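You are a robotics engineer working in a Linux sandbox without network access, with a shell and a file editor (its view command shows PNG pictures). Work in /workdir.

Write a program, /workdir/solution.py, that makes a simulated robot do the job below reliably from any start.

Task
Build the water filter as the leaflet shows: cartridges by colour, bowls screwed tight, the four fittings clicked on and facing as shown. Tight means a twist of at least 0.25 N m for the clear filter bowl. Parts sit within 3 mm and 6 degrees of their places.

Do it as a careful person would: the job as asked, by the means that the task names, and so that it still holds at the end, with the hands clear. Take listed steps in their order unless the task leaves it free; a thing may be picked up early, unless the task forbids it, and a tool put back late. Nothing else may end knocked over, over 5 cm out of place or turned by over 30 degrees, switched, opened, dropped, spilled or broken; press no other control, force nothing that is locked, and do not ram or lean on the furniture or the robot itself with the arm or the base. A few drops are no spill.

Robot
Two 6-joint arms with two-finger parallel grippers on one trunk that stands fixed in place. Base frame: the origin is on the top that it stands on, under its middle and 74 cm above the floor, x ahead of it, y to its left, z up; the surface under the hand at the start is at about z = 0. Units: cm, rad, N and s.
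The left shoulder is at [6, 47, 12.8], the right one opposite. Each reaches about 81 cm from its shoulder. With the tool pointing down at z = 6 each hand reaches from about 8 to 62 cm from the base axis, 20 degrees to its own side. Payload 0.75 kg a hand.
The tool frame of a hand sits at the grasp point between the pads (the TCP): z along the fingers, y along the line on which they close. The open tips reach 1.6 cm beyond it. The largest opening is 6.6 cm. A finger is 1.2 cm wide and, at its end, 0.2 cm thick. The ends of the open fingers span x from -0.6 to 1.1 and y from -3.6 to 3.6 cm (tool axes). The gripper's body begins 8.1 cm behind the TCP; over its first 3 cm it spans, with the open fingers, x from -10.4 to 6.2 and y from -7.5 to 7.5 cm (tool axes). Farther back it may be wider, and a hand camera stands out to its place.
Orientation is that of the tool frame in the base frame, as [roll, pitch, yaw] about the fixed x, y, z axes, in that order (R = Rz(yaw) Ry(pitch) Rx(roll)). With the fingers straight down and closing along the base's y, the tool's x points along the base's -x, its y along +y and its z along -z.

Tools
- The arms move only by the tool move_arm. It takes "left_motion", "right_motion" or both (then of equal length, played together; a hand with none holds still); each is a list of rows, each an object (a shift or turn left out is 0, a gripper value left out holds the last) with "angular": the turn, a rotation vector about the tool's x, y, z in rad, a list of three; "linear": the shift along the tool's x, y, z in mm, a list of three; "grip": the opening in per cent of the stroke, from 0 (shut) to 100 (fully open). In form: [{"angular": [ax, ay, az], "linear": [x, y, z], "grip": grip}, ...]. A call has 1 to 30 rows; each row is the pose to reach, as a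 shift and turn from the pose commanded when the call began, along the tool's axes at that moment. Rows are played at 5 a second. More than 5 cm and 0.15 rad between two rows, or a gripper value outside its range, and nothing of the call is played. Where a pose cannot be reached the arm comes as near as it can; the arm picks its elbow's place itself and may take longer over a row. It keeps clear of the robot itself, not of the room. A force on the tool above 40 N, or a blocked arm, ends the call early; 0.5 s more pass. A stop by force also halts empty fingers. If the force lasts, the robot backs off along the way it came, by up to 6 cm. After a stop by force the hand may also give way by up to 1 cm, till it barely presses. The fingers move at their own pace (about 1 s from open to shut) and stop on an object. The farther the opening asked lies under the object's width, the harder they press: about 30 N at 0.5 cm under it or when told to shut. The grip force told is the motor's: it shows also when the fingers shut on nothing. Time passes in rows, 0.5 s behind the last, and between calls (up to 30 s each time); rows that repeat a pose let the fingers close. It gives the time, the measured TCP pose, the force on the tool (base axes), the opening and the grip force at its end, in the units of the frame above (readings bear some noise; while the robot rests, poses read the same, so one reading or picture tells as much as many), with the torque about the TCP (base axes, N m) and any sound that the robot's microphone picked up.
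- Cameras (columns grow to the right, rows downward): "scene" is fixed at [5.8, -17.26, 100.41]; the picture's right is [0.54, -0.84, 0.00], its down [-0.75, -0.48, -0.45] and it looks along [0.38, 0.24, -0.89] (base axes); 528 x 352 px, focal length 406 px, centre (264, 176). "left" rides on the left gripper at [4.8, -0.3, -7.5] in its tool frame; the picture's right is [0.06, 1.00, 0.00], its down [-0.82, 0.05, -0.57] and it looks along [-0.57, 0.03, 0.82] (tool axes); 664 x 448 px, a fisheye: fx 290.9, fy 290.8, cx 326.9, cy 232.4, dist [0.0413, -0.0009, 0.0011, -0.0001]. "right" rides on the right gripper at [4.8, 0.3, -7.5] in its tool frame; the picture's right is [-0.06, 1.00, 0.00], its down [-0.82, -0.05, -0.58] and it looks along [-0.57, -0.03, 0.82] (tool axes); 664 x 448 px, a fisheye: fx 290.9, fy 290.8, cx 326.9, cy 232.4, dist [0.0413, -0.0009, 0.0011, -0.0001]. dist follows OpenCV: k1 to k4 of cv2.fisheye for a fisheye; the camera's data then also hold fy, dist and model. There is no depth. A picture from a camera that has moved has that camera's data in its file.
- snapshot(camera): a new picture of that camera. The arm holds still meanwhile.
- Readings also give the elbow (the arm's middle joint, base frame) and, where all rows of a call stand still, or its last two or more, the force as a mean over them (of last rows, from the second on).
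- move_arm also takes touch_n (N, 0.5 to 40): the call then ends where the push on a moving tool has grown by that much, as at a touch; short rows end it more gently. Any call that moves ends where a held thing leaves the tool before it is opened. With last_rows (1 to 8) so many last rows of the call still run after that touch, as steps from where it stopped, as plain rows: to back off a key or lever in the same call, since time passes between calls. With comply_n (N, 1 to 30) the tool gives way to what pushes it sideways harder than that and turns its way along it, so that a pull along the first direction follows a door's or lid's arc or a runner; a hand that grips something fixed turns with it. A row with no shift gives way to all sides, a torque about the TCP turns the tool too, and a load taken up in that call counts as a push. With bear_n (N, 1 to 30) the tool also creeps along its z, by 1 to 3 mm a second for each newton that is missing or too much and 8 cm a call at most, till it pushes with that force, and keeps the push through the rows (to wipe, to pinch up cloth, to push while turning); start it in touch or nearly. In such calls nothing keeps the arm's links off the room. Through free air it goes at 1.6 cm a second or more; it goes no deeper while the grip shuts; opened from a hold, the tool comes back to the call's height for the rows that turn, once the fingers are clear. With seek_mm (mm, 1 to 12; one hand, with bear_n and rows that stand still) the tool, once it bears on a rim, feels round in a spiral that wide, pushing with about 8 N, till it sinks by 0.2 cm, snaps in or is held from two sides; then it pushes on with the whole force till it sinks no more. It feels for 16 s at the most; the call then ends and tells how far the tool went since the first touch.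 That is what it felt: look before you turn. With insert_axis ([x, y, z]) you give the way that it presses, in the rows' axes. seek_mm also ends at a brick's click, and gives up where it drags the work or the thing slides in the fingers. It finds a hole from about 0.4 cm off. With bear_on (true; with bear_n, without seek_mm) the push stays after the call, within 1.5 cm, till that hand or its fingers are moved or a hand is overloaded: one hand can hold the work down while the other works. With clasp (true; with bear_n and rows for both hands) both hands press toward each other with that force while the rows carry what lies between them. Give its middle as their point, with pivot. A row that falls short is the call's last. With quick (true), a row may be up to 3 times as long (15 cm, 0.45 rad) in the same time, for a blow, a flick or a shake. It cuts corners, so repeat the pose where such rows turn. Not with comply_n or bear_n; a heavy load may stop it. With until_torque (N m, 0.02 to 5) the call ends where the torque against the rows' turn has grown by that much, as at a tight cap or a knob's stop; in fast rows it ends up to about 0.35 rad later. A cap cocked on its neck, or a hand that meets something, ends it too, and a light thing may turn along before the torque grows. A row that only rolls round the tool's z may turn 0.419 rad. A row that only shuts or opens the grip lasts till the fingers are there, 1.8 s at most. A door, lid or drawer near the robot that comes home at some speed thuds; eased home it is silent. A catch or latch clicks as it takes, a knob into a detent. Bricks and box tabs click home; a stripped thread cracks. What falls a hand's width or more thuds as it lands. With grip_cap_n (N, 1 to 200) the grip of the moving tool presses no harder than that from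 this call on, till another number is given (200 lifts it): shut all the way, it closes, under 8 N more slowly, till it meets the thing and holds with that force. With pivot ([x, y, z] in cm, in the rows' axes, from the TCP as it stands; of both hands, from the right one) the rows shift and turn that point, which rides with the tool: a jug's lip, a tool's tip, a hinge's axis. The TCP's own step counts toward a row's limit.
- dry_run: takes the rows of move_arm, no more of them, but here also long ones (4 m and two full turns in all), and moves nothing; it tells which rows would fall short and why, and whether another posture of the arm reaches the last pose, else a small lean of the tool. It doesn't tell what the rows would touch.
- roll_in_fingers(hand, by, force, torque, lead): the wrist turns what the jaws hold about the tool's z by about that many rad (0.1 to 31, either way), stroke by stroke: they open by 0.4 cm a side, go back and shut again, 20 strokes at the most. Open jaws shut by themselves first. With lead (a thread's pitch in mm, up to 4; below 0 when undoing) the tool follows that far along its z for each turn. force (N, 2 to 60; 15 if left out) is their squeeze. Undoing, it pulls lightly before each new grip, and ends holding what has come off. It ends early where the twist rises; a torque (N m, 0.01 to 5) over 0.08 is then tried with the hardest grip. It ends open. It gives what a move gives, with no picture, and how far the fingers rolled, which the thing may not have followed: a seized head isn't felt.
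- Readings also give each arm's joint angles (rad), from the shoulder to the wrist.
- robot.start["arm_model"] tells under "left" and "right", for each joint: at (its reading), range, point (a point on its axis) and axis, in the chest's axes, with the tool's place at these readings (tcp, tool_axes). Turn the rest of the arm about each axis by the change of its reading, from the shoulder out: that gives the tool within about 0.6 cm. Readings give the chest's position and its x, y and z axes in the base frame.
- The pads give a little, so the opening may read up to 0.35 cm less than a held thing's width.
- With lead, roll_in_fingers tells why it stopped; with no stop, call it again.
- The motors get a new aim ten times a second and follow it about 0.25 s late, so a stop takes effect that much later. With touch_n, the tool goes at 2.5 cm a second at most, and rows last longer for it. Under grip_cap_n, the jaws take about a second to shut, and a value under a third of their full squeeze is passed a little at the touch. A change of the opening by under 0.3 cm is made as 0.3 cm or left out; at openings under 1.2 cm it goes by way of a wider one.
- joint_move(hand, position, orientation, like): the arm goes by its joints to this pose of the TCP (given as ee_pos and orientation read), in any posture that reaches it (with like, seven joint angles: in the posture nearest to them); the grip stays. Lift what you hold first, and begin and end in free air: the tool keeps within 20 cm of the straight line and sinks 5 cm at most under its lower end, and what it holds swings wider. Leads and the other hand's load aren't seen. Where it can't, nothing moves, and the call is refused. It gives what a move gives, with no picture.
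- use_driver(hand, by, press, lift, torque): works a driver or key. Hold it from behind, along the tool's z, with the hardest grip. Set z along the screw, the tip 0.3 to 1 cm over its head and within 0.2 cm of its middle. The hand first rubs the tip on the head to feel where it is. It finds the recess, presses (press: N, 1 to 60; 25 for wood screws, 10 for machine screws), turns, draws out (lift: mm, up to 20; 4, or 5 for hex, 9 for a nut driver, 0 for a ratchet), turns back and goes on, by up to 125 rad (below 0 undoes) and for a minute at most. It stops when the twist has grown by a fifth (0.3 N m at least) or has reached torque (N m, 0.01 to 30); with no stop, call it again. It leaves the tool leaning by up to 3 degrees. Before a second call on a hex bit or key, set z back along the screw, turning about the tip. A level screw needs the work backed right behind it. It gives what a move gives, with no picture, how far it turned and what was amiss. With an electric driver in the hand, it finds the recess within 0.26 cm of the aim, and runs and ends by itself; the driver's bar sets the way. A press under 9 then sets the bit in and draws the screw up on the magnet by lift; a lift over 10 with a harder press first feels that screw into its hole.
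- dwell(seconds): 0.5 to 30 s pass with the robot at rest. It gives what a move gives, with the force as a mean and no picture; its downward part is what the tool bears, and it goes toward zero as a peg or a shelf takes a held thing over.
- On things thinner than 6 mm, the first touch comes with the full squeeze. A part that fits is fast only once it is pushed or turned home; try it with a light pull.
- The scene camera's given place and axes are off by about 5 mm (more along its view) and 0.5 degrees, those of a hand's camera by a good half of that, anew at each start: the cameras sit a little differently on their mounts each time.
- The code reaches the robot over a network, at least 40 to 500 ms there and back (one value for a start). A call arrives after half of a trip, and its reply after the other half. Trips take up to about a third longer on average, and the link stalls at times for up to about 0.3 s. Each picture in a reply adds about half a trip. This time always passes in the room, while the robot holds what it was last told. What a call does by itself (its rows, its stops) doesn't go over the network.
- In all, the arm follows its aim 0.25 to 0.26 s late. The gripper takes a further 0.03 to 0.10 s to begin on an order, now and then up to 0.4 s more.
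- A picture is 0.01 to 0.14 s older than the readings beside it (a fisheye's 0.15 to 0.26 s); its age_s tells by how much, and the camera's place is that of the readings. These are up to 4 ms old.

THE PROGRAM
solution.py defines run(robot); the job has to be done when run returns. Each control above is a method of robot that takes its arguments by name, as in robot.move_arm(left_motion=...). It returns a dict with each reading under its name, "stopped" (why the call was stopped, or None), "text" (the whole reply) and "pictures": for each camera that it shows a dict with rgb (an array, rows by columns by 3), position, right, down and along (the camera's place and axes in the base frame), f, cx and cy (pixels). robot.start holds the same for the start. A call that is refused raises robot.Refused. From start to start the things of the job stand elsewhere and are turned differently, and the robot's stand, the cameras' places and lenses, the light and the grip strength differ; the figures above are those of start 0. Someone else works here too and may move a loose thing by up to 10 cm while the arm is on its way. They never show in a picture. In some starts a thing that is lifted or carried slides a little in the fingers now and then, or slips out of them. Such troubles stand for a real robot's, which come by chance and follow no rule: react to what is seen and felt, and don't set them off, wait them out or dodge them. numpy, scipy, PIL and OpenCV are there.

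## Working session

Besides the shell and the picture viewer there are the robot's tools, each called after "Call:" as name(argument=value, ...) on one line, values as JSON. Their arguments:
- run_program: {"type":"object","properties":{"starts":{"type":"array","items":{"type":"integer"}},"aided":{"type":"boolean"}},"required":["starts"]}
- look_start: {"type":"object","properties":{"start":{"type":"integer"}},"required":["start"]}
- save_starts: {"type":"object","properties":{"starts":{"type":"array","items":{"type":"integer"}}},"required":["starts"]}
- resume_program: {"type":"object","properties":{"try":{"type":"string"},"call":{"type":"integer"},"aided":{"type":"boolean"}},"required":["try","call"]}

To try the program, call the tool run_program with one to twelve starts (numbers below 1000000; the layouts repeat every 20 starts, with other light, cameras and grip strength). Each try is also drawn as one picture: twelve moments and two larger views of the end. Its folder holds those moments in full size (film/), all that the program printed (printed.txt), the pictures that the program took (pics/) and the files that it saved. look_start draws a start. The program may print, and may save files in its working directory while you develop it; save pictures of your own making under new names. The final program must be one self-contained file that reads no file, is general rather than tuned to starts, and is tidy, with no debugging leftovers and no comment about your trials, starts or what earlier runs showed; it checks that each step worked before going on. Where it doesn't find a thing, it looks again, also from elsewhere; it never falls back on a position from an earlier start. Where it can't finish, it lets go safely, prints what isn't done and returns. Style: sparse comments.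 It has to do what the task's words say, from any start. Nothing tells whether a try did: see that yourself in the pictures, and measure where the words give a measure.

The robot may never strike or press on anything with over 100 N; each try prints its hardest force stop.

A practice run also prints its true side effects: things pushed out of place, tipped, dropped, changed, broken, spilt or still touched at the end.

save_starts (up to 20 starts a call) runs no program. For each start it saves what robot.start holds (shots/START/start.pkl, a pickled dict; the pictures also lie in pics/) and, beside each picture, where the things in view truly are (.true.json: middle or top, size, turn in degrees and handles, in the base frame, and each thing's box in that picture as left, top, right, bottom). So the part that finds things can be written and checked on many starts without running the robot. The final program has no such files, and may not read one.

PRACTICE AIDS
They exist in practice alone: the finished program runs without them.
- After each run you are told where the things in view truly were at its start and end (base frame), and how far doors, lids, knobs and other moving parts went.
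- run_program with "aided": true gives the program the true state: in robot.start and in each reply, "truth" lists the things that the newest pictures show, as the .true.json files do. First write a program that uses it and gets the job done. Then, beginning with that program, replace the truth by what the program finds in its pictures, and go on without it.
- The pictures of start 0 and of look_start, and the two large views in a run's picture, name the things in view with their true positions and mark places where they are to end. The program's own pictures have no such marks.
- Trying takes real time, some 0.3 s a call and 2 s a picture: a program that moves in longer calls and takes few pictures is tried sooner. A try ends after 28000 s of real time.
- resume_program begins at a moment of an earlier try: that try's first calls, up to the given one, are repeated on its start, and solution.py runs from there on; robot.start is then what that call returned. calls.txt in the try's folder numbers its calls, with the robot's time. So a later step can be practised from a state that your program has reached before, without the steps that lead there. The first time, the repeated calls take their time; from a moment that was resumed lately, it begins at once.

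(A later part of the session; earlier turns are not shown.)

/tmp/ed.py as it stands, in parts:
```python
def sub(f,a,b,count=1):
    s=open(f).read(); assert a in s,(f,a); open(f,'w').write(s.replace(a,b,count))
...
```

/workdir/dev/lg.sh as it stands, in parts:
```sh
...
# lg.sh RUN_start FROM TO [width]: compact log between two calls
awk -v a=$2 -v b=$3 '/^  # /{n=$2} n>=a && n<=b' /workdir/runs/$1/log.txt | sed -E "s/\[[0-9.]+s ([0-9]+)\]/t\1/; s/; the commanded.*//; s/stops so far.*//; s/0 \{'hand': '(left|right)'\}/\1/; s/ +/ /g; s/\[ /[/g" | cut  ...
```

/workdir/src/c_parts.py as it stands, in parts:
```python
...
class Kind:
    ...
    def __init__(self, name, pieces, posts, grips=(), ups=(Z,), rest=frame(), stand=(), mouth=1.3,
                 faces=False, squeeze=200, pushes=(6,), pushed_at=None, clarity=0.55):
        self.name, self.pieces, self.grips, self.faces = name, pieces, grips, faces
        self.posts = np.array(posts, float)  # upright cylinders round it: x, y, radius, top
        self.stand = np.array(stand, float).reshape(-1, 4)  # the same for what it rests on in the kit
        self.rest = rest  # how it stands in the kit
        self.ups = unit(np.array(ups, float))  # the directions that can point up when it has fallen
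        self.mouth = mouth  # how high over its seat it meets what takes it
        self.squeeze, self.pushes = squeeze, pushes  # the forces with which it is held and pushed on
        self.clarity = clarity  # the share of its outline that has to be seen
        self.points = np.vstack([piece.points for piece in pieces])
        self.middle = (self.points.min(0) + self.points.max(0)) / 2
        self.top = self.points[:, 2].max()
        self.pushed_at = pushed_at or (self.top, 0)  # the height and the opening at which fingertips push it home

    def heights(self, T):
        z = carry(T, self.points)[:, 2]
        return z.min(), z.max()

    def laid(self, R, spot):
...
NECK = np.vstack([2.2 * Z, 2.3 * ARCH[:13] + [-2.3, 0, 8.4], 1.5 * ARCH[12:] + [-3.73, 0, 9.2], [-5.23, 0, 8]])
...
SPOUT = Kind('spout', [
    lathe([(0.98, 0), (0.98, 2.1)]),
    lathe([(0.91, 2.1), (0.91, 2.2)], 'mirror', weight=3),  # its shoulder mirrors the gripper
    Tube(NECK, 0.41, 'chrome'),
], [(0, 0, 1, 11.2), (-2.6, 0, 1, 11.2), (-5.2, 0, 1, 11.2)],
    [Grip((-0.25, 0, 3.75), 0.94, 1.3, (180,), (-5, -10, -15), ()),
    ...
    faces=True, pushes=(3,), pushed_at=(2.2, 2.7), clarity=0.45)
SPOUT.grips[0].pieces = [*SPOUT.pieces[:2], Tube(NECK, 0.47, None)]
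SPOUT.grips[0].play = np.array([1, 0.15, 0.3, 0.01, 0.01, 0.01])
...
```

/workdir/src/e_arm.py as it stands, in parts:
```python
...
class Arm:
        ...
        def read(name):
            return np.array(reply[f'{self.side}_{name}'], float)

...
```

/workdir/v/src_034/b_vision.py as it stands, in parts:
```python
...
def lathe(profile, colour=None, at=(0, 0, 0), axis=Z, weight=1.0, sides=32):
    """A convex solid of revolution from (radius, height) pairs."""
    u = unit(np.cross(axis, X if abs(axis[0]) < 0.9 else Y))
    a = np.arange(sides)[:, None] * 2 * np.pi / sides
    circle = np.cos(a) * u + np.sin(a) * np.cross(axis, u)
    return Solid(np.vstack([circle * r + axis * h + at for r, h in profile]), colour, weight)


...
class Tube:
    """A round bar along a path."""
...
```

```bash
cd /workdir && cat dev/fallen.py; echo ------; cat /tmp/sp.py; echo -----; cat dev/x_drop.py; echo ----; cat dev/xl.py dev/full.py dev/x_some.py dev/which.py; cat /tmp/ed.py
```

```text
import sys; sys.path.insert(0,'/workdir/dev')
from show import *
from multiprocessing import Pool
exec(open('/workdir/dev/xl.py').read().split('def traced')[0])
CASES=[('030_start0',259),('030_start0',267),('030_start1',114),('030_start4',60),('030_start4',98),('030_start4',134),('030_start6',64),('030_start7',63),('030_start8',64),('030_start9',73),('030_start9',81),
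       ('030_start8',130),('030_start8',140),('030_start8',153),('031_start11',788),('031_start11',800),('031_start11',819),('030_start2',95),('030_start3',97),('030_start5',51),('030_start0',64)]
def case(c):
    r,n=c; N=[m for m in numbers(r) if m<=n]; job,B=load(r,N[-1]); _,A=load(r,N[-2]); A.arm=B.arm if A.arm.side==B.arm.side else A.arm
    thing=next(t for t in job.things if t.lost); T=B.truth; T=T['things'] if isinstance(T,dict) else T
    tr=min(((t['centre'],t.get('yaw'),t.get('tilt')) for t in T if thing.kind.name.split()[-1] in t['name']),key=lambda t:norm(t[0]-thing.middle()),default=None)
    return job,thing,A,B,tr
def confirm(job,thing,views,fit):
    fits=[]
    for view in 2*views:
        fit=job.measure(view,thing,fit.pose,2*fit.doubt+np.diag(np.r_[0.12,0.12,0.12,0.02,0.02,0.02]**2)); fits.append(fit)
    return fits[-2:]
TURNS=Rotation.random(1000,random_state=0).as_matrix()
def search(job,view,thing,cells,spread,top=8):
    kind,camera=thing.kind,view.arm.camera(view.q); taken=np.array([carry(T,k.middle) for k,T in job.standing(thing)])
    vacant=lambda pose: lengths(taken-carry(pose,kind.middle)).min()>1.8
    found=scan(view,camera,kind.pieces,cells,5.0,job.scene(view,[])[:1]); poses=[p for s,p in found[:60] if s>0.25 and vacant(p)]
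    fits=[job.measure(view,thing,p,np.diag(spread**2)) for p in poses[:top]]
    for k,f in enumerate(fits): f.rank=k
    return sorted((f for f in fits if f.count>20),key=merit,reverse=True)
def show(tag,f,pair,kind): return f'   {tag} r{f.rank} {f.share:.2f}/{f.count:.0f} -> '+' '.join(f'{g.share:.2f}/{g.count:.0f}' for g in pair)+f' m{sum(map(merit,pair)):.1f} {carry(pair[-1].pose,kind.middle)} t{tilt_of(pair[-1].pose):.0f} h{heading_of(pair[-1].pose):.0f}'
def work(c):
    job,thing,A,B,tr=case(c); kind=thing.kind; out=[f'{c} {kind.name} truth {tr}']; t0=time.time(); spots=job.grid(A.arm.camera(A.q)[:3,3]+[4,0,0],13); allp=[]
    for tag,cells,spread in (('up',[upright(p,job.x[-1])@kind.rest for p in spots],STANDING),('fall',[kind.laid(R,p) for p in spots for R in kind.falls()],FALLEN)):
        for f in search(job,A,thing,cells,spread)[:2]:
            pair=confirm(job,thing,[B,A],f); allp.append(pair); out.append(show(tag,f,pair,kind))
    t1=time.time()
    if allp:
        best=max(allp,key=lambda p:sum(map(merit,p))); m=carry(best[-1].pose,kind.middle); spot=job.grid(m,1)[0]
        for v,views in ((A,[B,A]),(B,[A,B])):
            for f in search(job,v,thing,[kind.laid(R,spot) for R in TURNS[:1000 if kind.faces else 150]],FALLEN*[1,1,1.5,1.3,1.3,1],20)[:3]:
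                pair=confirm(job,thing,views,f); allp.append(pair); out.append(show('any',f,pair,kind))
        best=max(allp,key=lambda p:sum(map(merit,p))); ims=[]
        for f in best:
            v=f.edges.view; u=v.size-f.edges.uv.mean(0); x,y=np.clip(u-[80,80],0,v.size-160).astype(int); ims.append(draw(v,[f],1.4,(x,y,x+160,y+160),f'{c[0][2:]} {c[1]}')[:222,:222])
    else: ims=[np.zeros((222,222,3),np.uint8)]*2
    return '\n'.join(out)+f'\n   {t1-t0:.0f}s {time.time()-t1:.0f}s',ims
if __name__=='__main__':
    cs=[CASES[int(k)] for k in sys.argv[1:]] or CASES
    R=Pool(2).map(work,cs,1)
    for r in R: print(r[0])
    mont([im for r in R for im in r[1]],'/workdir/v/a.png',cols=6)
------
import sys; __name__='k'; exec(open('/workdir/dev/fallen.py').read())
R0=float(sys.argv[1]); W=float(sys.argv[2])
LY=[lathe([(0.98, 0), (0.98, 2.1)],'chrome',weight=W), Tube(NECK,R0,'chrome')]
SPOUT.pieces=LY
def confirm(job,thing,views,fit):
    fits=[]
    for view in 2*views:
        fit=job.measure(view,thing,fit.pose,1.5*fit.doubt+np.diag(np.r_[0.12,0.12,0.06,0.004,0.004,0.004]**2)); fits.append(fit)
    return fits[-2:]
def work(c):
    job,thing,A,B,tr=case(c); kind=thing.kind; out=[f'{c}']; spots=job.grid(A.arm.camera(A.q)[:3,3]+[4,0,0],13); allp=[]
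    for f in search(job,A,thing,[kind.laid(R,p) for p in spots for R in kind.falls()],np.r_[0.5,0.5,float(sys.argv[3]),float(sys.argv[4]),float(sys.argv[4]),0.2],16)[:2]:
        pair=confirm(job,thing,[B,A],f); allp.append(pair); out.append(show('fall',f,pair,kind)+brief(pair[-1].pose)+str(pair[-1].pose[2,:3]))
    best=max(allp,key=lambda p:sum(map(merit,p))); ims=[]
    for f in best:
        v=f.edges.view; u=v.size-f.edges.uv.mean(0); x,y=np.clip(u-[110,110],0,v.size-220).astype(int); ims.append(draw(v,[f],1.5,(x,y,x+220,y+220),f'{c[0][2:]} {c[1]}')[:328,:328])
    return '\n'.join(out),ims
__name__=work.__module__='__main__'
R=Pool(2).map(work,CASES[12:17],1)
for r in R: print(r[0])
mont([im for r in R for im in r[1]],'/workdir/v/a.png',cols=4)
-----
# PLAN: start -> [(step, what)], what = ('drop', share of the way, height of its lowest point) | ('off', dx, dy) | ('twist',) | None
_run=run; TODO=[None]
_travel=Job.travel
def travel(self,arm,goal):
    w=TODO[0]
    if arm.held and w and w[0]=='drop':
        TODO[0]=None; self.climb(arm,w[2]); s=arm.hand()
        if w[1]: arm.move(self.over(arm,twist(gap(s,goal)*w[1]*[1,1,0,1,1,1],s[:3,3])@s,w[2]))
        t=arm.let_go(); arm.grip(arm.opening+1.0); arm.grip(0); log('DROPPED',t.kind.name,brief(t.pose)); raise Trouble('test drop of '+t.kind.name)
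    return _travel(self,arm,goal)
Job.travel=travel
_align=Job.align
def align(self,arm,goal,h,within):
    w=TODO[0]
    if w and w[0]=='off': TODO[0]=None; goal=frame((w[1],w[2],0))@goal
    return _align(self,arm,goal,h,within)
Job.align=align
_rev=Job.review
def rev(self,arm,thing,seat):
    w=TODO[0]
    if w and w[0]=='twist' and self.strokes:
        TODO[0]=None; log('TWIST before',(SPY.snapshot(camera=arm.side) and 0),mine('bowl',arm.hand()))
        arm.grip(0)
        for k in range(12):
            start, axis = arm.hand(), carry(self.base() @ seat, (0, 0, 0))
            if k==0: s0=start; arm.regain()
            aims,_,_=arm.course([twist(np.r_[0,0,0,0,0,np.radians(0.5*(k+1))],axis)@s0])
            arm.send(aims*3); SPY.snapshot(camera=arm.side); log('TWIST',k,round(heading_of(arm.hand())-heading_of(s0),2),arm.torque,mine('bowl',arm.hand()))
        arm.relax(); arm.grip(STROKE)
    return _rev(self,arm,thing,seat)
Job.review=rev; Job.strokes=0
_stroke=Job.stroke
def stroke(self,*a): self.strokes+=1; return _stroke(self,*a)
Job.stroke=stroke
_ref=Job.refind
def refind(self,thing,poses):
    try: _ref(self,thing,poses)
    finally: log(f'{SPY.n} REFOUND',not thing.lost,brief(thing),thing.middle(),'truth',mine(thing.kind.name.split()[-1],thing.pose))
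Job.refind=refind
_fit2=Job.fit
def run(robot):
    plan=PLAN[which(robot)]; STEPS[:]=[STEPS[k] for k,_ in plan]; whats=[w for _,w in plan]
    global ONLY; ONLY=list(KIT)
    def fit(self,kind,seat):
        TODO[0]=whats[[s[1] is seat for s in STEPS].index(True)]; return _fit2(self,kind,seat)
    Job.fit=fit
    _run(robot)
----
def mine(word,T): return min(truths(word),key=lambda t:norm(np.array(t[1][:2])-T[:2,3]),default=None)
def nearest(job,kind): return min((t for t in job.things if t.kind is kind and t.seat is None),key=lambda t:norm(t.pose[:2,3]-job.base()[:2,3]))
def brief(a):
    if isinstance(a,Arm): return a.side
    if isinstance(a,Thing): return a.kind.name+brief(a.pose)
    if isinstance(a,Kind): return a.name
    if isinstance(a,Take): return f'<{a.cost:.1f} {a.arm.side} g{GRIPS.index(a.grip) if a.grip in GRIPS else ""} lean {180-tilt_of(a.on):.0f} side {heading_of(a.on):.0f} lift {a.lift:.2f} to h{heading_of(a.goal@a.on):.0f} l{180-tilt_of(a.goal@a.on):.0f} goal {brief(a.goal)}>'
    if isinstance(a,np.ndarray): return f'{a[:3,3]}t{tilt_of(a):.0f}h{heading_of(a):.0f}' if a.shape==(4,4) else str(a)
    if isinstance(a,(list,tuple)): return '('+' '.join(brief(x) for x in a[:6])+')'
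    if isinstance(a,float): return f'{a:.2f}'
    return 'view' if isinstance(a,View) else 'fn' if callable(a) else str(a)
def traced(cls,name,loud=False):
    f=getattr(cls,name)
    def g(self,*a,**k):
        try: r=f(self,*a,**k)
        except Exception as e:
            if not getattr(e,'told',0): e.told=1; log(f'!! {SPY.n} {name}: {type(e).__name__} {e}')
            raise
        (say if loud else log)(f'{SPY.n} {name}',brief(a),'->',brief(r)); return r
    setattr(cls,name,g)
for _n in 'insert set_down push_home touch screw sweep stroke pick align release plan refind push_ring offset find_base calibrate travel free_hands advance'.split(): traced(Job,_n)
traced(Arm,'press'); traced(Arm,'settle')
_jfit=Job.fit
def jfit(self,kind,seat,*a):
    mark(self,f'{SPY.n:04d}'); log('=====',kind.name,seat[:3,3]); return _jfit(self,kind,seat,*a)
Job.fit=jfit
_watch=Job.watch
def watch(self,arm,*a,**k):
    try: return _watch(self,arm,*a,**k)
    finally:
        if arm.held:
            T=arm.hand()@arm.hold; log('   held',brief(T),'hold',arm.hold[:3,3],'lean',round(180-tilt_of(arm.hold),1),'truth',mine(arm.held.kind.name.split()[-1],T))
Job.watch=watch
_review=Job.review
def review(self,arm,thing,seat):
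    _review(self,arm,thing,seat); off=inv(self.base()@seat)@thing.pose
    log(f'{SPY.n} REVIEW',thing.kind.name,off[:3,3],f'tilt {tilt_of(off):.1f} yaw {heading_of(off):.1f}','truth',mine(thing.kind.name.split()[-1],thing.pose),'base',self.x[-3:]*[1,1,57.3],truths('base'))
Job.review=review
_place=Job.place
def place(self,arm,goal):
    log(f'{SPY.n} PLACE',brief(arm.held),arm.side,brief(goal)); return _place(self,arm,goal)
Job.place=place
ONLY=None
def run(robot):
    job=begin(robot); t0=time.time()
    try:
        if not RESUME: job.prepare()
        bad=[]
        for kind,seat,place in job.to_do():
            if ONLY and kind not in ONLY: continue
            if kind is PLUG and any(k in CARTRIDGES.values() and abs(y-seat[1,3])<1 for k,y in bad): continue
            try: job.fit(kind,seat)
            except Trouble as e:
                say('SKIP',SPY.n,kind.name,place,e); bad.append((kind,seat[1,3]))
                job.free_hands()
                for arm in job.arms: job.park(arm)
                job.things=[t for t in job.things if not t.lost]
                SPY.snapshot(camera='scene'); log('TRUTH',truths())
    except Trouble as e: say('Stopped:',e)
    except Exception: say(traceback.format_exc()[-900:])
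    mark(job,'end')
    if ONLY: job.to_do=lambda: []
    job.finish(); SPY.snapshot(camera='scene'); log('TRUTH',truths()); say('calls',SPY.n,'pics',SPY.snaps,'real',round(time.time()-t0))
_run=run
def run(robot):
    n=which(robot); keep=SOME[n]
    STEPS[:]=[STEPS[k] for k in keep]
    global ONLY; ONLY=list(KIT)
    _run(robot)
STARTS={(35.52, 22.18, 23.16): 0, (32.36, 14.5, 25.48): 1, (29.41, 19.79, 31.1): 2, (36.05, 21.3, 23.15): 3, (33.98, 24.48, 23.16): 4, (32.5, 14.27, 28.31): 5, (33.89, 24.56, 23.15): 6, (32.37, 14.53, 23.08): 7, (32.86, 13.22, 23.08): 8, (35.24, 22.58, 23.22): 9, (30.02, 18.86, 27.57): 10, (30.0, 18.88, 27.91): 11, (32.99, 12.94, 23.11): 12, (28.73, 20.8, 30.59): 13, (32.39, 14.45, 23.06): 14, (31.65, 15.86, 23.12): 15, (30.04, 18.71, 26.56): 16, (31.54, 16.17, 23.15): 17, (32.22, 14.79, 23.06): 18, (30.75, 17.66, 26.94): 19}
def which(robot):
    p=np.array(robot.start['left_ee_pos']); return min(STARTS.items(),key=lambda kv:norm(p-kv[0]))[1]
def sub(f,a,b,count=1):
    s=open(f).read(); assert a in s,(f,a); open(f,'w').write(s.replace(a,b,count))
def cut(f,a,b,new):
    s=open(f).read(); i=s.index(a); j=s.index(b,i); open(f,'w').write(s[:i]+new+s[j:])
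```

```bash
cd /workdir && nproc && (time python3 dev/plans.py $(seq 0 19) > /tmp/plans_new2.txt 2>&1; diff /tmp/plans_new.txt /tmp/plans_new2.txt | head -40; head -30 /tmp/plans_new2.txt) 2>&1 | tail -80
```

```text
2

real	3m9.463s
user	2m50.473s
sys	0m18.940s
3c3
<    seal ring 2 <2.8 left g0 lean 25 side -0 lift 0.00 to h-30 l25 0.2s
---
>    seal ring 2 <2.8 left g0 lean 25 side -0 lift 0.00 to h-30 l25 0.1s
5,6c5,6
<    cartridge 3 <6.3 left g4 lean 50 side -0 lift 0.00 to h-60 l50 0.1s
<    cartridge 2 <3.7 left g8 lean 35 side -0 lift 0.00 to h-40 l35 0.1s
---
>    cartridge 3 <6.3 left g5 lean 50 side -0 lift 0.00 to h-60 l50 0.1s
>    cartridge 2 <3.7 left g12 lean 35 side -0 lift 0.00 to h-40 l35 0.1s
8,17c8,17
<    end plug 3 <6.3 left g1 lean 50 side -0 lift 0.00 to h-60 l50 0.2s
<    end plug 2 <3.8 left g1 lean 35 side -0 lift 0.00 to h-40 l35 0.2s
<    end plug 1 <1.9 left g1 lean 20 side -0 lift 0.00 to h-20 l20 0.2s
<    bowl 1 VIA<15.5 right g7 lean 15 side -0 lift 0.00 to h20 l15 goal [-10.5   4.    0. ]t0h20> <3.0 left g7 lean 30 side -20 lift 0.00 to h-20 l30 (left 10 25 -105) 11.0s
<    bowl 2 <4.3 right g7 lean 30 side -0 lift 0.00 to h50 l30 (right 20 105 0) 0.5s
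<    bowl 3 <2.0 right g7 lean 20 side -0 lift 0.00 to h20 l20 (right 0 65 -65) 0.5s
<    gauge n <2.4 left g9 lean 20 side -0 lift 0.00 to h-0 l20 0.0s
<    let elbow n <0.4 left g11 lean 5 side -0 lift 0.00 to h-0 l5 0.0s
<    lever n <0.1 right g5 lean 5 side -0 lift 0.00 to h-0 l5 0.0s
<    spout n <9.4 right g12 lean 5 side 180 lift 0.00 to h180 l5 0.0s
---
>    end plug 3 <6.3 left g1 lean 50 side -0 lift 0.00 to h-60 l50 0.1s
>    end plug 2 <3.8 left g1 lean 35 side -0 lift 0.00 to h-40 l35 0.1s
>    end plug 1 <1.9 left g1 lean 20 side -0 lift 0.00 to h-20 l20 0.1s
>    bowl 1 VIA<15.5 right g10 lean 15 side -0 lift 0.00 to h20 l15 goal [-10.5   4.    0. ]t0h20> <3.0 left g10 lean 30 side -20 lift 0.00 to h-20 l30 (left 10 25 -105) 13.0s
>    bowl 2 <4.3 right g10 lean 30 side -0 lift 0.00 to h50 l30 (right 20 105 0) 0.4s
>    bowl 3 <2.0 right g10 lean 20 side -0 lift 0.00 to h20 l20 (right 0 65 -65) 0.4s
>    gauge n <2.4 left g14 lean 20 side -0 lift 0.00 to h-0 l20 0.0s
>    let elbow n <0.4 left g17 lean 5 side -0 lift 0.00 to h-0 l5 0.0s
>    lever n <0.1 right g7 lean 5 side -0 lift 0.00 to h-0 l5 0.0s
>    spout n <9.4 right g19 lean 5 side 180 lift 0.00 to h180 l5 0.0s
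19,20c19,20
<    seal ring 3 <4.5 left g0 lean 40 side 10 lift 0.00 to h-40 l40 0.2s
<    seal ring 2 <2.2 left g0 lean 15 side 10 lift 0.00 to h-10 l15 0.2s
---
>    seal ring 3 <4.5 left g0 lean 40 side 10 lift 0.00 to h-40 l40 0.1s
>    seal ring 2 <2.2 left g0 lean 15 side 10 lift 0.00 to h-10 l15 0.1s
22,23c22,23
<    cartridge 3 <5.1 left g4 lean 45 side -0 lift 0.00 to h-50 l45 0.1s
start 0 [40.4  -2.5   0.02]
   seal ring 3 <5.8 left g0 lean 45 side 10 lift 0.00 to h-50 l45 0.2s
   seal ring 2 <2.8 left g0 lean 25 side -0 lift 0.00 to h-30 l25 0.1s
   seal ring 1 <0.3 left g0 lean 5 side -0 lift 0.00 to h-0 l5 0.1s
   cartridge 3 <6.3 left g5 lean 50 side -0 lift 0.00 to h-60 l50 0.1s
   cartridge 2 <3.7 left g12 lean 35 side -0 lift 0.00 to h-40 l35 0.1s
   cartridge 1 <1.6 left g3 lean 15 side -0 lift 0.00 to h-20 l15 0.1s
   end plug 3 <6.3 left g1 lean 50 side -0 lift 0.00 to h-60 l50 0.1s
   end plug 2 <3.8 left g1 lean 35 side -0 lift 0.00 to h-40 l35 0.1s
   end plug 1 <1.9 left g1 lean 20 side -0 lift 0.00 to h-20 l20 0.1s
   bowl 1 VIA<15.5 right g10 lean 15 side -0 lift 0.00 to h20 l15 goal [-10.5   4.    0. ]t0h20> <3.0 left g10 lean 30 side -20 lift 0.00 to h-20 l30 (left 10 25 -105) 13.0s
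   bowl 2 <4.3 right g10 lean 30 side -0 lift 0.00 to h50 l30 (right 20 105 0) 0.4s
   bowl 3 <2.0 right g10 lean 20 side -0 lift 0.00 to h20 l20 (right 0 65 -65) 0.4s
   gauge n <2.4 left g14 lean 20 side -0 lift 0.00 to h-0 l20 0.0s
   let elbow n <0.4 left g17 lean 5 side -0 lift 0.00 to h-0 l5 0.0s
   lever n <0.1 right g7 lean 5 side -0 lift 0.00 to h-0 l5 0.0s
   spout n <9.4 right g19 lean 5 side 180 lift 0.00 to h180 l5 0.0s
start 1 [34.7  -2.5  -0.05]
   seal ring 3 <4.5 left g0 lean 40 side 10 lift 0.00 to h-40 l40 0.1s
   seal ring 2 <2.2 left g0 lean 15 side 10 lift 0.00 to h-10 l15 0.1s
   seal ring 1 <1.3 left g0 lean 0 side -0 lift 0.00 to h-0 l0 0.1s
   cartridge 3 <5.1 left g5 lean 45 side -0 lift 0.00 to h-50 l45 0.1s
   cartridge 2 <2.9 left g12 lean 25 side -0 lift 0.00 to h-40 l25 0.1s
   cartridge 1 <0.6 left g3 lean 5 side -0 lift 0.00 to h-0 l5 0.1s
   end plug 3 <5.2 left g1 lean 45 side -0 lift 0.00 to h-50 l45 0.1s
   end plug 2 <3.2 left g1 lean 30 side -0 lift 0.00 to h-30 l30 0.1s
   end plug 1 <1.1 left g1 lean 10 side -0 lift 0.00 to h-10 l10 0.1s
   bowl 1 <6.8 right g10 lean 35 side -0 lift 0.00 to h60 l35 (left 0 65 -65) 0.4s
   bowl 2 <3.0 right g10 lean 25 side -0 lift 0.00 to h40 l25 (right 5 135 5) 0.4s
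   bowl 3 <1.4 right g10 lean 5 side -0 lift 0.00 to h10 l5 (right 0 65 -65) 0.5s
```

```bash
cd /workdir && cat dev/kin.py; cat dev/show.py; cat dev/harness.py
```

```text
"""kin.py STEP [N] [-v]: kinematic dry runs of the recovery from fallen poses, on checkpoints of run 031"""
import sys; sys.path.insert(0,'/workdir/dev')
from show import *
from multiprocessing import Pool
from collections import Counter
exec(open('/workdir/dev/xl.py').read().split('def traced')[0])
S=dict(job=None,worst=(9,''),phase='',thing=None,log=[])
def note(job,P,posts,name,extra=0):
    r=np.minimum(job.room(P,posts),P[:,2]-MAT)+extra; k=r.argmin()
    if r[k]<S['worst'][0]: S['worst']=(r[k],f'{name} in {S["phase"]}',P[k],posts[np.argmin([job.room(P[k],p[None]) for p in posts])],S['picks'])
def check(arm):
    job=S['job']; hand=arm.hand(); posts=job.posts(S['thing'])
    for name,P in (('shank',both(SHANK,arm.opening)),('housing',HOUSING)): note(job,carry(hand,P),posts,name)
    if arm.held and S['phase']=='travel': note(job,carry(hand@arm.hold,arm.held.kind.points[::2]),posts,'load',0.5)
def send(self,aims,**how):
    self.opening=max(self.width,S.get('w',0) if self.width==0 else 0)
    for aim in aims:
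        q=aim+self.lag(aim,0); jump=np.abs(q-self.q).max(); self.q=q; check(self)
        if jump>0.6: S['log'].append(f'joint jump {jump:.1f} in {S["phase"]}'); S['flip']=1
    self.aim=aims[-1]; self.opening=max(self.width,S.get('w',0) if self.width==0 else 0); return True
def jump(self,aim): self.q=aim+self.lag(aim,0); self.aim,self.aim_known=aim,True
Arm.send=send; Arm.jump=jump; Arm.learn=lambda *a:None; Arm.lag=lambda *a:np.zeros(6)
Arm.press=lambda self,goal,force: self.move(goal)
def settle(self,goal,*a,**k):
    self.q=self.joints(goal,self.q)[0]; return norm(gap(self.hand(),goal)[:3])<0.2
Arm.settle=settle
Job.look=lambda self,arm,hand=None: hand is not None and self.travel(arm,self.within_reach(arm,hand))
Job.see=lambda *a,**k: True; Job.see_held=lambda *a,**k: True
def phased(name):
    f=getattr(Job,name)
    def g(self,*a,**k):
        old,S['phase']=S['phase'],name
        if name=='pick': S['w']=a[1].grip.width-0.1; S['log'].append('pick '+brief(a[0])+brief(a[1])); S['picks']+=1
        try: return f(self,*a,**k)
        except Trouble as e:
            if not hasattr(e,'at'): e.at=name
            raise
        finally: S['phase']=old
    setattr(Job,name,g)
for n in 'travel pick set_down align insert leave'.split(): phased(n)
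class Done(Exception): pass
def review(self,arm,thing,seat):
    self.leave(arm,thing)
    if not thing.kind.faces or abs(heading_of(seat))<5: raise Done
Job.review=review
def trial(a):
    step,k=a; rng=np.random.default_rng(1000*step+k); r=f'031_start{[8,9,10,12,13,14,15,16,17,18,19][k%11]}'
    job=restore(None,pickle.load(open(sorted(glob.glob(rundir(r)+'/ck_0*.pkl'))[step],'rb'))); kind,seat,_=STEPS[step]; thing=nearest(job,kind)
    for t in job.things: t.tries=[]
    job.left.snapped=job.right.snapped=False
    S.update(job=job,worst=(9,''),thing=thing,log=[],picks=0,flip=0)
    falls=[R for R in kind.falls() if R[2,2]<0.9 and not (kind is BOWL and R[2,2]<-0.9)] or [np.eye(3)]
    posts=np.vstack([job.posts(thing),job.stands])
    for _ in range(500):
        share=rng.random()*(rng.random()<0.4); p=thing.pose[:3,3]*(1-share)+share*(job.base()@seat)[:3,3]+rng.normal(size=3)*3.5; p[2]=MAT
        T=kind.laid(turn(Z*rng.random()*6.3)@falls[rng.integers(len(falls))],p); P=carry(T,kind.points); L=carry(inv(job.base()),P)
        if job.room(P,posts).min()>0 and L[:,0].min()>-17.5 and L[:,0].max()<8.5 and abs(L[:,1]).max()<38: break
    thing.place(T); first=brief(inv(job.base())@T); t0=time.time(); result='too many'; errors=[]
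    for _ in range(8):
        try: job.advance(thing,seat)
        except Done: result='ok'; break
        except Trouble as e:
            e=f"{getattr(e,'at','')}: {str(e).split('[')[0]}"; S['log'].append('!! '+e); errors.append(e)
            try: job.free_hands()
            except Trouble as e2: result='stuck: '+e; break
            if errors[-2:]==[e,e] : result=e; break
    if result=='ok' and errors: result='ok after '+errors[0]
    if S['worst'][0]<0: result+=' HIT '+S['worst'][1]
    if S['flip']: result+=' FLIP'
    return k,result,S['picks'],first,(round(float(S['worst'][0]),1),*S['worst'][1:]),time.time()-t0,S['log']
if __name__=='__main__':
    for step in map(int,sys.argv[1].split(',')):
        ks=range(int(sys.argv[2])) if ':' not in sys.argv[2] else map(int,sys.argv[2].strip(':').split(':'))
        R=Pool(2).map(trial,[(step,k) for k in ks],1)
        print(STEPS[step][0].name,'picks',dict(Counter(r[2] for r in R if r[1].startswith('ok'))),f'{np.mean([r[5] for r in R]):.0f}s')
        for res,c in Counter(r[1] for r in R).most_common(): print('  ',c,res,'' if res=='ok' else [r[0] for r in R if r[1]==res])
        if '-v' in sys.argv:
            for r in R: print(r[:5],*r[6],sep='\n     ')
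import sys; sys.path.insert(0,'/workdir/dev')
from vis import *
import os
exec(open('/workdir/dev/harness.py').read().split('_look = Arm.look')[0])
def rundir(r): return sorted(glob.glob(f'/workdir/runs/{int(r):03d}_*'))[0] if str(r).isdigit() else '/workdir/runs/'+r
def load(r,n):
    d=pickle.load(open(f'{rundir(r)}/view_{n:04d}.pkl','rb')); job=restore(None,d['state']); v=View.__new__(View); vars(v).update(d['view'])
    v.rgb=v.rgb.astype(np.float32); v.slopes={}; v.busy=busy(v.shade('chrome')); v.arm=getattr(job,d['side']); v.fingers=fingers(v.arm.opening); v.truth=d['truth']
    return job,v
def numbers(r): return [int(f[-8:-4]) for f in sorted(glob.glob(f'{rundir(r)}/view_*.pkl'))]
def picture(r,n,scale=1.0,crop=None,dots=True,gamma=0.8):
    d=pickle.load(open(f'{rundir(r)}/view_{n:04d}.pkl','rb')); im=(255*(d['view']['rgb']/255)**gamma).astype(np.uint8)
    im=cv2.resize(im,None,fx=scale,fy=scale,interpolation=cv2.INTER_CUBIC if scale>1 else cv2.INTER_AREA); f=f'{rundir(r)}/fits_{n:04d}.pkl'
    if dots and os.path.exists(f):
        for name,uv,good in pickle.load(open(f,'rb')):
            for u,g in zip(uv,good): cv2.circle(im,tuple(np.round(((u+.5)*scale-.5)*8).astype(int)),6,(0,255,0) if g else (255,0,255),-1,cv2.LINE_AA,3)
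    im=im[::-1,::-1]
    if crop: im=im[int(crop[1]*scale):int(crop[3]*scale),int(crop[0]*scale):int(crop[2]*scale)]
    im=np.ascontiguousarray(im); cv2.putText(im,str(n),(3,14),0,0.5,(255,255,0),1); return im
def draw(v,fits,scale=1.0,crop=None,text=''):
    im=cv2.resize((255*(v.rgb/255)**0.8).astype(np.uint8),None,fx=scale,fy=scale,interpolation=cv2.INTER_CUBIC if scale>1 else cv2.INTER_AREA)
    for f in fits:
        if len(f.good):
            for u,g in zip(f.edges.pixels(f.place(f.x)),f.good): cv2.circle(im,tuple(np.round(((u+.5)*scale-.5)*8).astype(int)),6,(0,255,0) if g else (255,0,255),-1,cv2.LINE_AA,3)
    im=im[::-1,::-1]
    if crop: im=im[int(crop[1]*scale):int(crop[3]*scale),int(crop[0]*scale):int(crop[2]*scale)]
    im=np.ascontiguousarray(im); cv2.putText(im,text,(3,14),0,0.45,(255,255,0),1); return im
if __name__=='__main__':
    import argparse
    p=argparse.ArgumentParser(); p.add_argument('run'); p.add_argument('n',nargs='*',type=int); p.add_argument('-s',type=float,default=0.8); p.add_argument('-c',type=int,default=3); p.add_argument('--crop',type=int,nargs=4); p.add_argument('-p',action='store_true'); p.add_argument('-o',default='a')
    a=p.parse_args(); N=numbers(a.run)
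    ns=[n if n in N else min(N,key=lambda m:abs(m-n)) for n in a.n] or N
    mont([picture(a.run,n,a.s,a.crop,not a.p) for n in ns],f'/workdir/v/{a.o}.png',cols=min(a.c,len(ns)))
import pickle, time, base64, zlib, traceback
np.set_printoptions(precision=2, suppress=True, linewidth=200)
class Spy:
    def __init__(s, robot, n=0):
        s.r, s.start, s.Refused, s.n, s.truth, s.out = robot, robot.start, robot.Refused, n, None, open('log.txt', 'w')
        s.clock = 0; s.snaps = 0
    def __getattr__(s, name):
        def f(**kw):
            t0 = time.time(); r = getattr(s.r, name)(**kw); s.n += 1; dt = f'[{time.time()-t0:.1f}s {r.get("clock", s.clock):.0f}]'
            s.clock = r.get('clock', s.clock)
            if r.get('truth'): s.truth = r['truth']
            opts = {k: v for k, v in kw.items() if 'motion' not in k and k not in ('like', 'position', 'orientation')}
            side = kw.get('hand') or ('left' if 'left_motion' in kw else 'right')
            if name == 'snapshot': s.snaps += 1; log('  #', s.n, dt, 'snapshot', kw['camera'], s.snaps)
            else:
                extra = [l for l in r['text'].split('\n') if not l.startswith(('left_', 'right_', 'clock', 'chest', 'left joints', 'right joints'))]
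                log('  #', s.n, dt, name, len(kw.get(side + '_motion', [])), opts or '', r.get(side + '_ee_pos'), 'F', r.get(side + '_wrist_force'), 'T', r.get(side + '_torque'), 'o', r.get(side + '_opening'), r.get(side + '_gripper_force'), r['stopped'] or '', ' | '.join(extra))
            return r
        return f
SPY = None
def log(*a):
    print(*a, file=SPY.out, flush=True)
def say(*a):
    log(*a); print(*a)
ALL = {k.name: k for k in KIT}
ARMF = ['q', 'aim', 'aim_known', 'bias', 'told_mount', 'mount', 'mount_share', 'width', 'hold', 'opening', 'looked_from', 'snapped', 'stopped', 'torque', 'force']
GRIPS = [g for k in KIT for g in k.grips]
def state(job):
    return dict(n=SPY.n, model={k: SPY.start[k] for k in ('arm_model', 'chest position', 'chest axes')}, x=job.x, doubt=job.doubt, stands=job.stands,
        things=[(t.kind.name, {k: v for k, v in vars(t).items() if k != 'kind'}) for t in job.things],
        arms=[({k: getattr(a, k) for k in ARMF}, job.things.index(a.held) if a.held else None, GRIPS.index(a.grasp) if a.grasp else None) for a in job.arms])
def mark(job, tag):
    pickle.dump(state(job), open(f'ck_{tag}.pkl', 'wb')); log('CHECKPOINT', tag, SPY.n, 'clock', SPY.clock)
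def restore(robot, s):
    job = Job.__new__(Job); job.robot = robot; job.things = []
    job.x, job.doubt, job.stands, job.landmarks = s['x'].copy(), s['doubt'].copy(), s['stands'], list(BASE.pieces)
    for name, d in s['things']:
        t = Thing(ALL[name], frame(), STANDING); vars(t).update(d); job.things.append(t)
        if t.seat is not None: job.fix(t, next(st[1] for st in STEPS if st[0] is t.kind and norm((st[1] - t.seat)[:3, 3]) < 1))
    job.arms = []
    for side, (d, h, g) in zip(('left', 'right'), s['arms']):
        a = Arm.__new__(Arm); vars(a).update(d); a.robot, a.side, a.sign = robot, side, 1 if side == 'left' else -1
        a.chain = Chain(s['model'], side); a.held = None if h is None else job.things[h]; a.grasp = None if g is None else GRIPS[g]
        a.x = job.x[job.share(side)]; job.arms.append(a)
    job.left, job.right = job.arms
    return job
RESUME = None
JOB = None
def begin(robot):
    global SPY, JOB
    SPY = Spy(robot)
    if RESUME:
        s = pickle.loads(zlib.decompress(base64.b64decode(RESUME))); SPY.n = s['n']; SPY.start = {**robot.start, **s['model']}
        JOB = restore(SPY, s)
    else: JOB = Job(SPY)
    return JOB
_look = Arm.look
def look(self):
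    v = _look(self); v.n = SPY.n; v.fits = []
    pickle.dump(dict(state=state(JOB), side=self.side, truth=SPY.truth, view={k: (x.astype(np.uint8) if k == 'rgb' else x) for k, x in vars(v).items() if k not in ('arm', 'fingers', 'slopes', 'fits', 'busy')}), open(f'view_{v.n:04d}.pkl', 'wb'))
    return v
Arm.look = look
_fit = Fit.__init__
def fit_init(self, view, pieces, *a, **k):
    _fit(self, view, pieces, *a, **k)
    name = next((kind.name for kind in [BASE, *KIT] if kind.pieces[0] is pieces[0]), 'fingers')
    if SPY: log('      fit', getattr(view, 'n', 0), name, f'{self.share:.2f} {self.count:.0f}', f'|x|={norm(self.x):.1f}', self.x if len(self.x) == 6 else '')
    if SPY and hasattr(view, 'fits') and len(self.good):
        view.fits.append((name, self.edges.pixels(self.place(self.x)), self.good)); pickle.dump(view.fits, open(f'fits_{view.n:04d}.pkl', 'wb'))
Fit.__init__ = fit_init
def truths(word=''):
    T = SPY.truth or []
    T = T['things'] if isinstance(T, dict) else T
    return [(t['name'], t['centre'], t.get('yaw'), t.get('tilt')) for t in T if word in t['name']]
```

```bash
cd /workdir && f(){ sed -E 's/ g[0-9]+ / /g; s/ [0-9.]+s$//' $1; }; diff <(f /tmp/plans_new.txt) <(f /tmp/plans_new2.txt) | head -30; python3 dev/kin.py 9 1:12: 2>&1 | tail -8
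```

```text
34c34
<    spout n <9.2 right lean 5 side 180 lift 0.00 to h180 l5
---
>    spout n <9.3 right lean 5 side 180 lift 0.00 to h180 l5
46c46
<    bowl 2 <4.7 right lean 35 side 10 lift 0.00 to h50 l35 (right 25 105 0)
---
>    bowl 2 <4.9 right lean 35 side 10 lift 0.00 to h50 l35 (right 25 105 0)
51c51
<    spout n <9.3 right lean 5 side 180 lift 0.00 to h180 l5
---
>    spout n <9.4 right lean 5 side 180 lift 0.00 to h180 l5
80c80
<    bowl 2 <4.9 right lean 35 side 10 lift 0.00 to h50 l35 (right 30 110 0)
---
>    bowl 2 <5.0 right lean 35 side 10 lift 0.00 to h50 l35 (right 30 110 0)
114c114
<    bowl 2 <4.6 right lean 35 side 10 lift 0.00 to h50 l35 (right 35 115 -5)
---
>    bowl 2 <4.7 right lean 35 side 10 lift 0.00 to h50 l35 (right 35 115 -5)
119c119
<    spout n <9.3 right lean 5 side 180 lift 0.00 to h180 l5
---
>    spout n <9.4 right lean 5 side 180 lift 0.00 to h180 l5
136c136
<    spout n <9.3 right lean 5 side 180 lift 0.00 to h180 l5
---
>    spout n <9.4 right lean 5 side 180 lift 0.00 to h180 l5
153c153
<    spout n <9.3 right lean 5 side 180 lift 0.00 to h180 l5
bowl picks {3: 2} 22s
   2 ok 
```

```bash
cd /workdir && cp -r src v/src_035pre && cat > /tmp/e1.py <<'EOF'
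exec(open('/tmp/ed.py').read())
# kinds
sub('src/c_parts.py',"""        self.pushed_at = pushed_at or (self.top, 0)  # the height and the opening at which fingertips push it home
""","""        self.pushed_at = pushed_at or (self.top, 0)  # the height and the opening at which fingertips push it home
        self.lying = pieces

    def looks(self, T):
        return self.pieces if T[2, 2] > 0.5 else self.lying
""")
sub('src/c_parts.py',"""SPOUT.grips[0].pieces =""","""SPOUT.lying = SPOUT.grips[1].pieces = SPOUT.grips[2].pieces = [lathe([(0.98, 0), (0.98, 2.1)], 'chrome'), Tube(NECK, 0.36, 'chrome')]
SPOUT.grips[0].pieces =""")
EOF
grep -n "FOOT" src/*.py; cat dev/vis.py | head -40; cat dev/build.py
```

```text
src/c_parts.py:74:FOOT = Grip((0, 0, 0.8), 1.96, 0.9, range(-180, 180, 30), (), (-130, -110, -90, 90, 110, 130))
src/c_parts.py:96:], [(0, 0, 1, 3.2), (0, 2.0, 0.9, 3.2)], [Grip((0, 0.8, 2.4), 3.6, 1.2, FRONT, ANY_LEAN), FOOT],
src/c_parts.py:103:    [Grip((0, 0, 3.7), 3.38, 1.2, FRONT, ANY_LEAN), Grip((0, 0, 3.7), 1.65, 1.2, FLANK, ()), FOOT],
src/c_parts.py:109:    [Grip((0, 0, 1.5), 1.95, 1.0, FRONT, ANY_LEAN), Grip((-1.22, 0, 2.5), 4.33, 0.8, FLANK, ()), FOOT],
src/c_parts.py:117:     Grip((0, 0, 4.5), 0.94, 0.8, FLANK, (-50, -45, 45, 50), [*range(-130, -30, 10), *range(40, 131, 10)]), FOOT],
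import sys; sys.path.insert(0,'/workdir/dev')
from data import *
import glob,json,time
for _f in sorted(glob.glob('/workdir/src/*.py')): exec(compile(open(_f).read(),_f,'exec'))
def draw(view,items,scale=2,crop=None,flip=True):
    im=cv2.resize(view.rgb.astype(np.uint8),None,fx=scale,fy=scale,interpolation=cv2.INTER_CUBIC)
    for e in items:
        for i,u in enumerate(e.uv):
            cv2.circle(im,tuple(np.round(((u+.5)*scale-.5)*8).astype(int)),6,(0,255,255),-1,cv2.LINE_AA,3)
            if hasattr(e,'found') and e.sure[i]>0.3: cv2.circle(im,tuple(np.round(((e.found[i]+.5)*scale-.5)*8).astype(int)),5,(255,0,255),-1,cv2.LINE_AA,3)
    if flip: im=im[::-1,::-1]
    if crop: im=im[int(crop[1]*scale):int(crop[3]*scale),int(crop[0]*scale):int(crop[2]*scale)]
    return np.ascontiguousarray(im)
def toolT(r,n): return frame(r[n+'_ee_pos'],Rotation.from_euler('xyz',r[n+'_orientation']).as_matrix())
def sil(p,eye):
    front=p.planes[:,:3]@eye+p.planes[:,3]>0
    rim=front[p.faces[:,0]]!=front[p.faces[:,1]]
    n=unit(np.cross(p.a[rim]-eye,p.b[rim]-eye)); return n*np.sign(n@(eye-p.centre))[:,None]
def sdist(P,T,rays,index):
    eye=inv(T)[:3,3]; loc=rays@T[:3,:3]; r=np.zeros(len(rays))
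    for i in set(index):
        m=index==i
        if isinstance(P[i],Tube):
            a,b=P[i].path[:-1]-eye,P[i].path[1:]-eye; L=loc[m][:,None]
            pa=a-(L*a).sum(2,keepdims=True)*L; pb=b-(L*b).sum(2,keepdims=True)*L; d=pb-pa
            t=np.clip(-(pa*d).sum(2)/((d*d).sum(2)+1e-12),0,1)[...,None]; dist=np.linalg.norm(pa+t*d,axis=2)
            r[m]=291*((dist-P[i].radius)/np.linalg.norm(a,axis=1)).min(1)
        else: r[m]=291*(loc[m]@sil(P[i],eye).T).max(1)
    return r
def bundle(model,D,free,views,Ts,oths,reaches=(14,10,8,6,4,3,2,2),prior=None,fixpose=False):
    D=dict(D); Ts=list(Ts); nf=len(free); D0=dict(D)
    for reach in reaches:
        P=model(D); Pd=[model({**D,k:D[k]+1e-3}) for k in free]
        Js=[];rs=[];ws=[];E=[]
        for j,(v,T,o) in enumerate(zip(views,Ts,oths)):
            e=Edges(v,P,T,o); e.search(reach); E.append(e)
            if not len(e.P): continue
            rays=v.ray(e.found); r=sdist(P,T,rays,e.index); e.r=r
            J=np.zeros((len(r),nf+6*len(views)))
            for k in range(nf): J[:,k]=(sdist(Pd[k],T,rays,e.index)-r)/1e-3
"""build.py [dev scripts] [checkpoint.pkl]: joins src/*.py (and dev scripts) into solution.py"""
import sys, glob, base64, zlib, pickle
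parts=[open(f).read().strip('\n') for f in sorted(glob.glob('/workdir/src/*.py'))]
for f in sys.argv[1:]:
    if f.endswith('.pkl'):
        parts.append('RESUME = %r'%base64.b64encode(zlib.compress(open(f,'rb').read())).decode()); print('resume at call',pickle.load(open(f,'rb'))['n'])
    else: parts.append(open(f).read().strip('\n'))
open('/workdir/solution.py','w').write('\n\n\n'.join(parts)+'\n')
compile(open('/workdir/solution.py').read(),'solution.py','exec')
```

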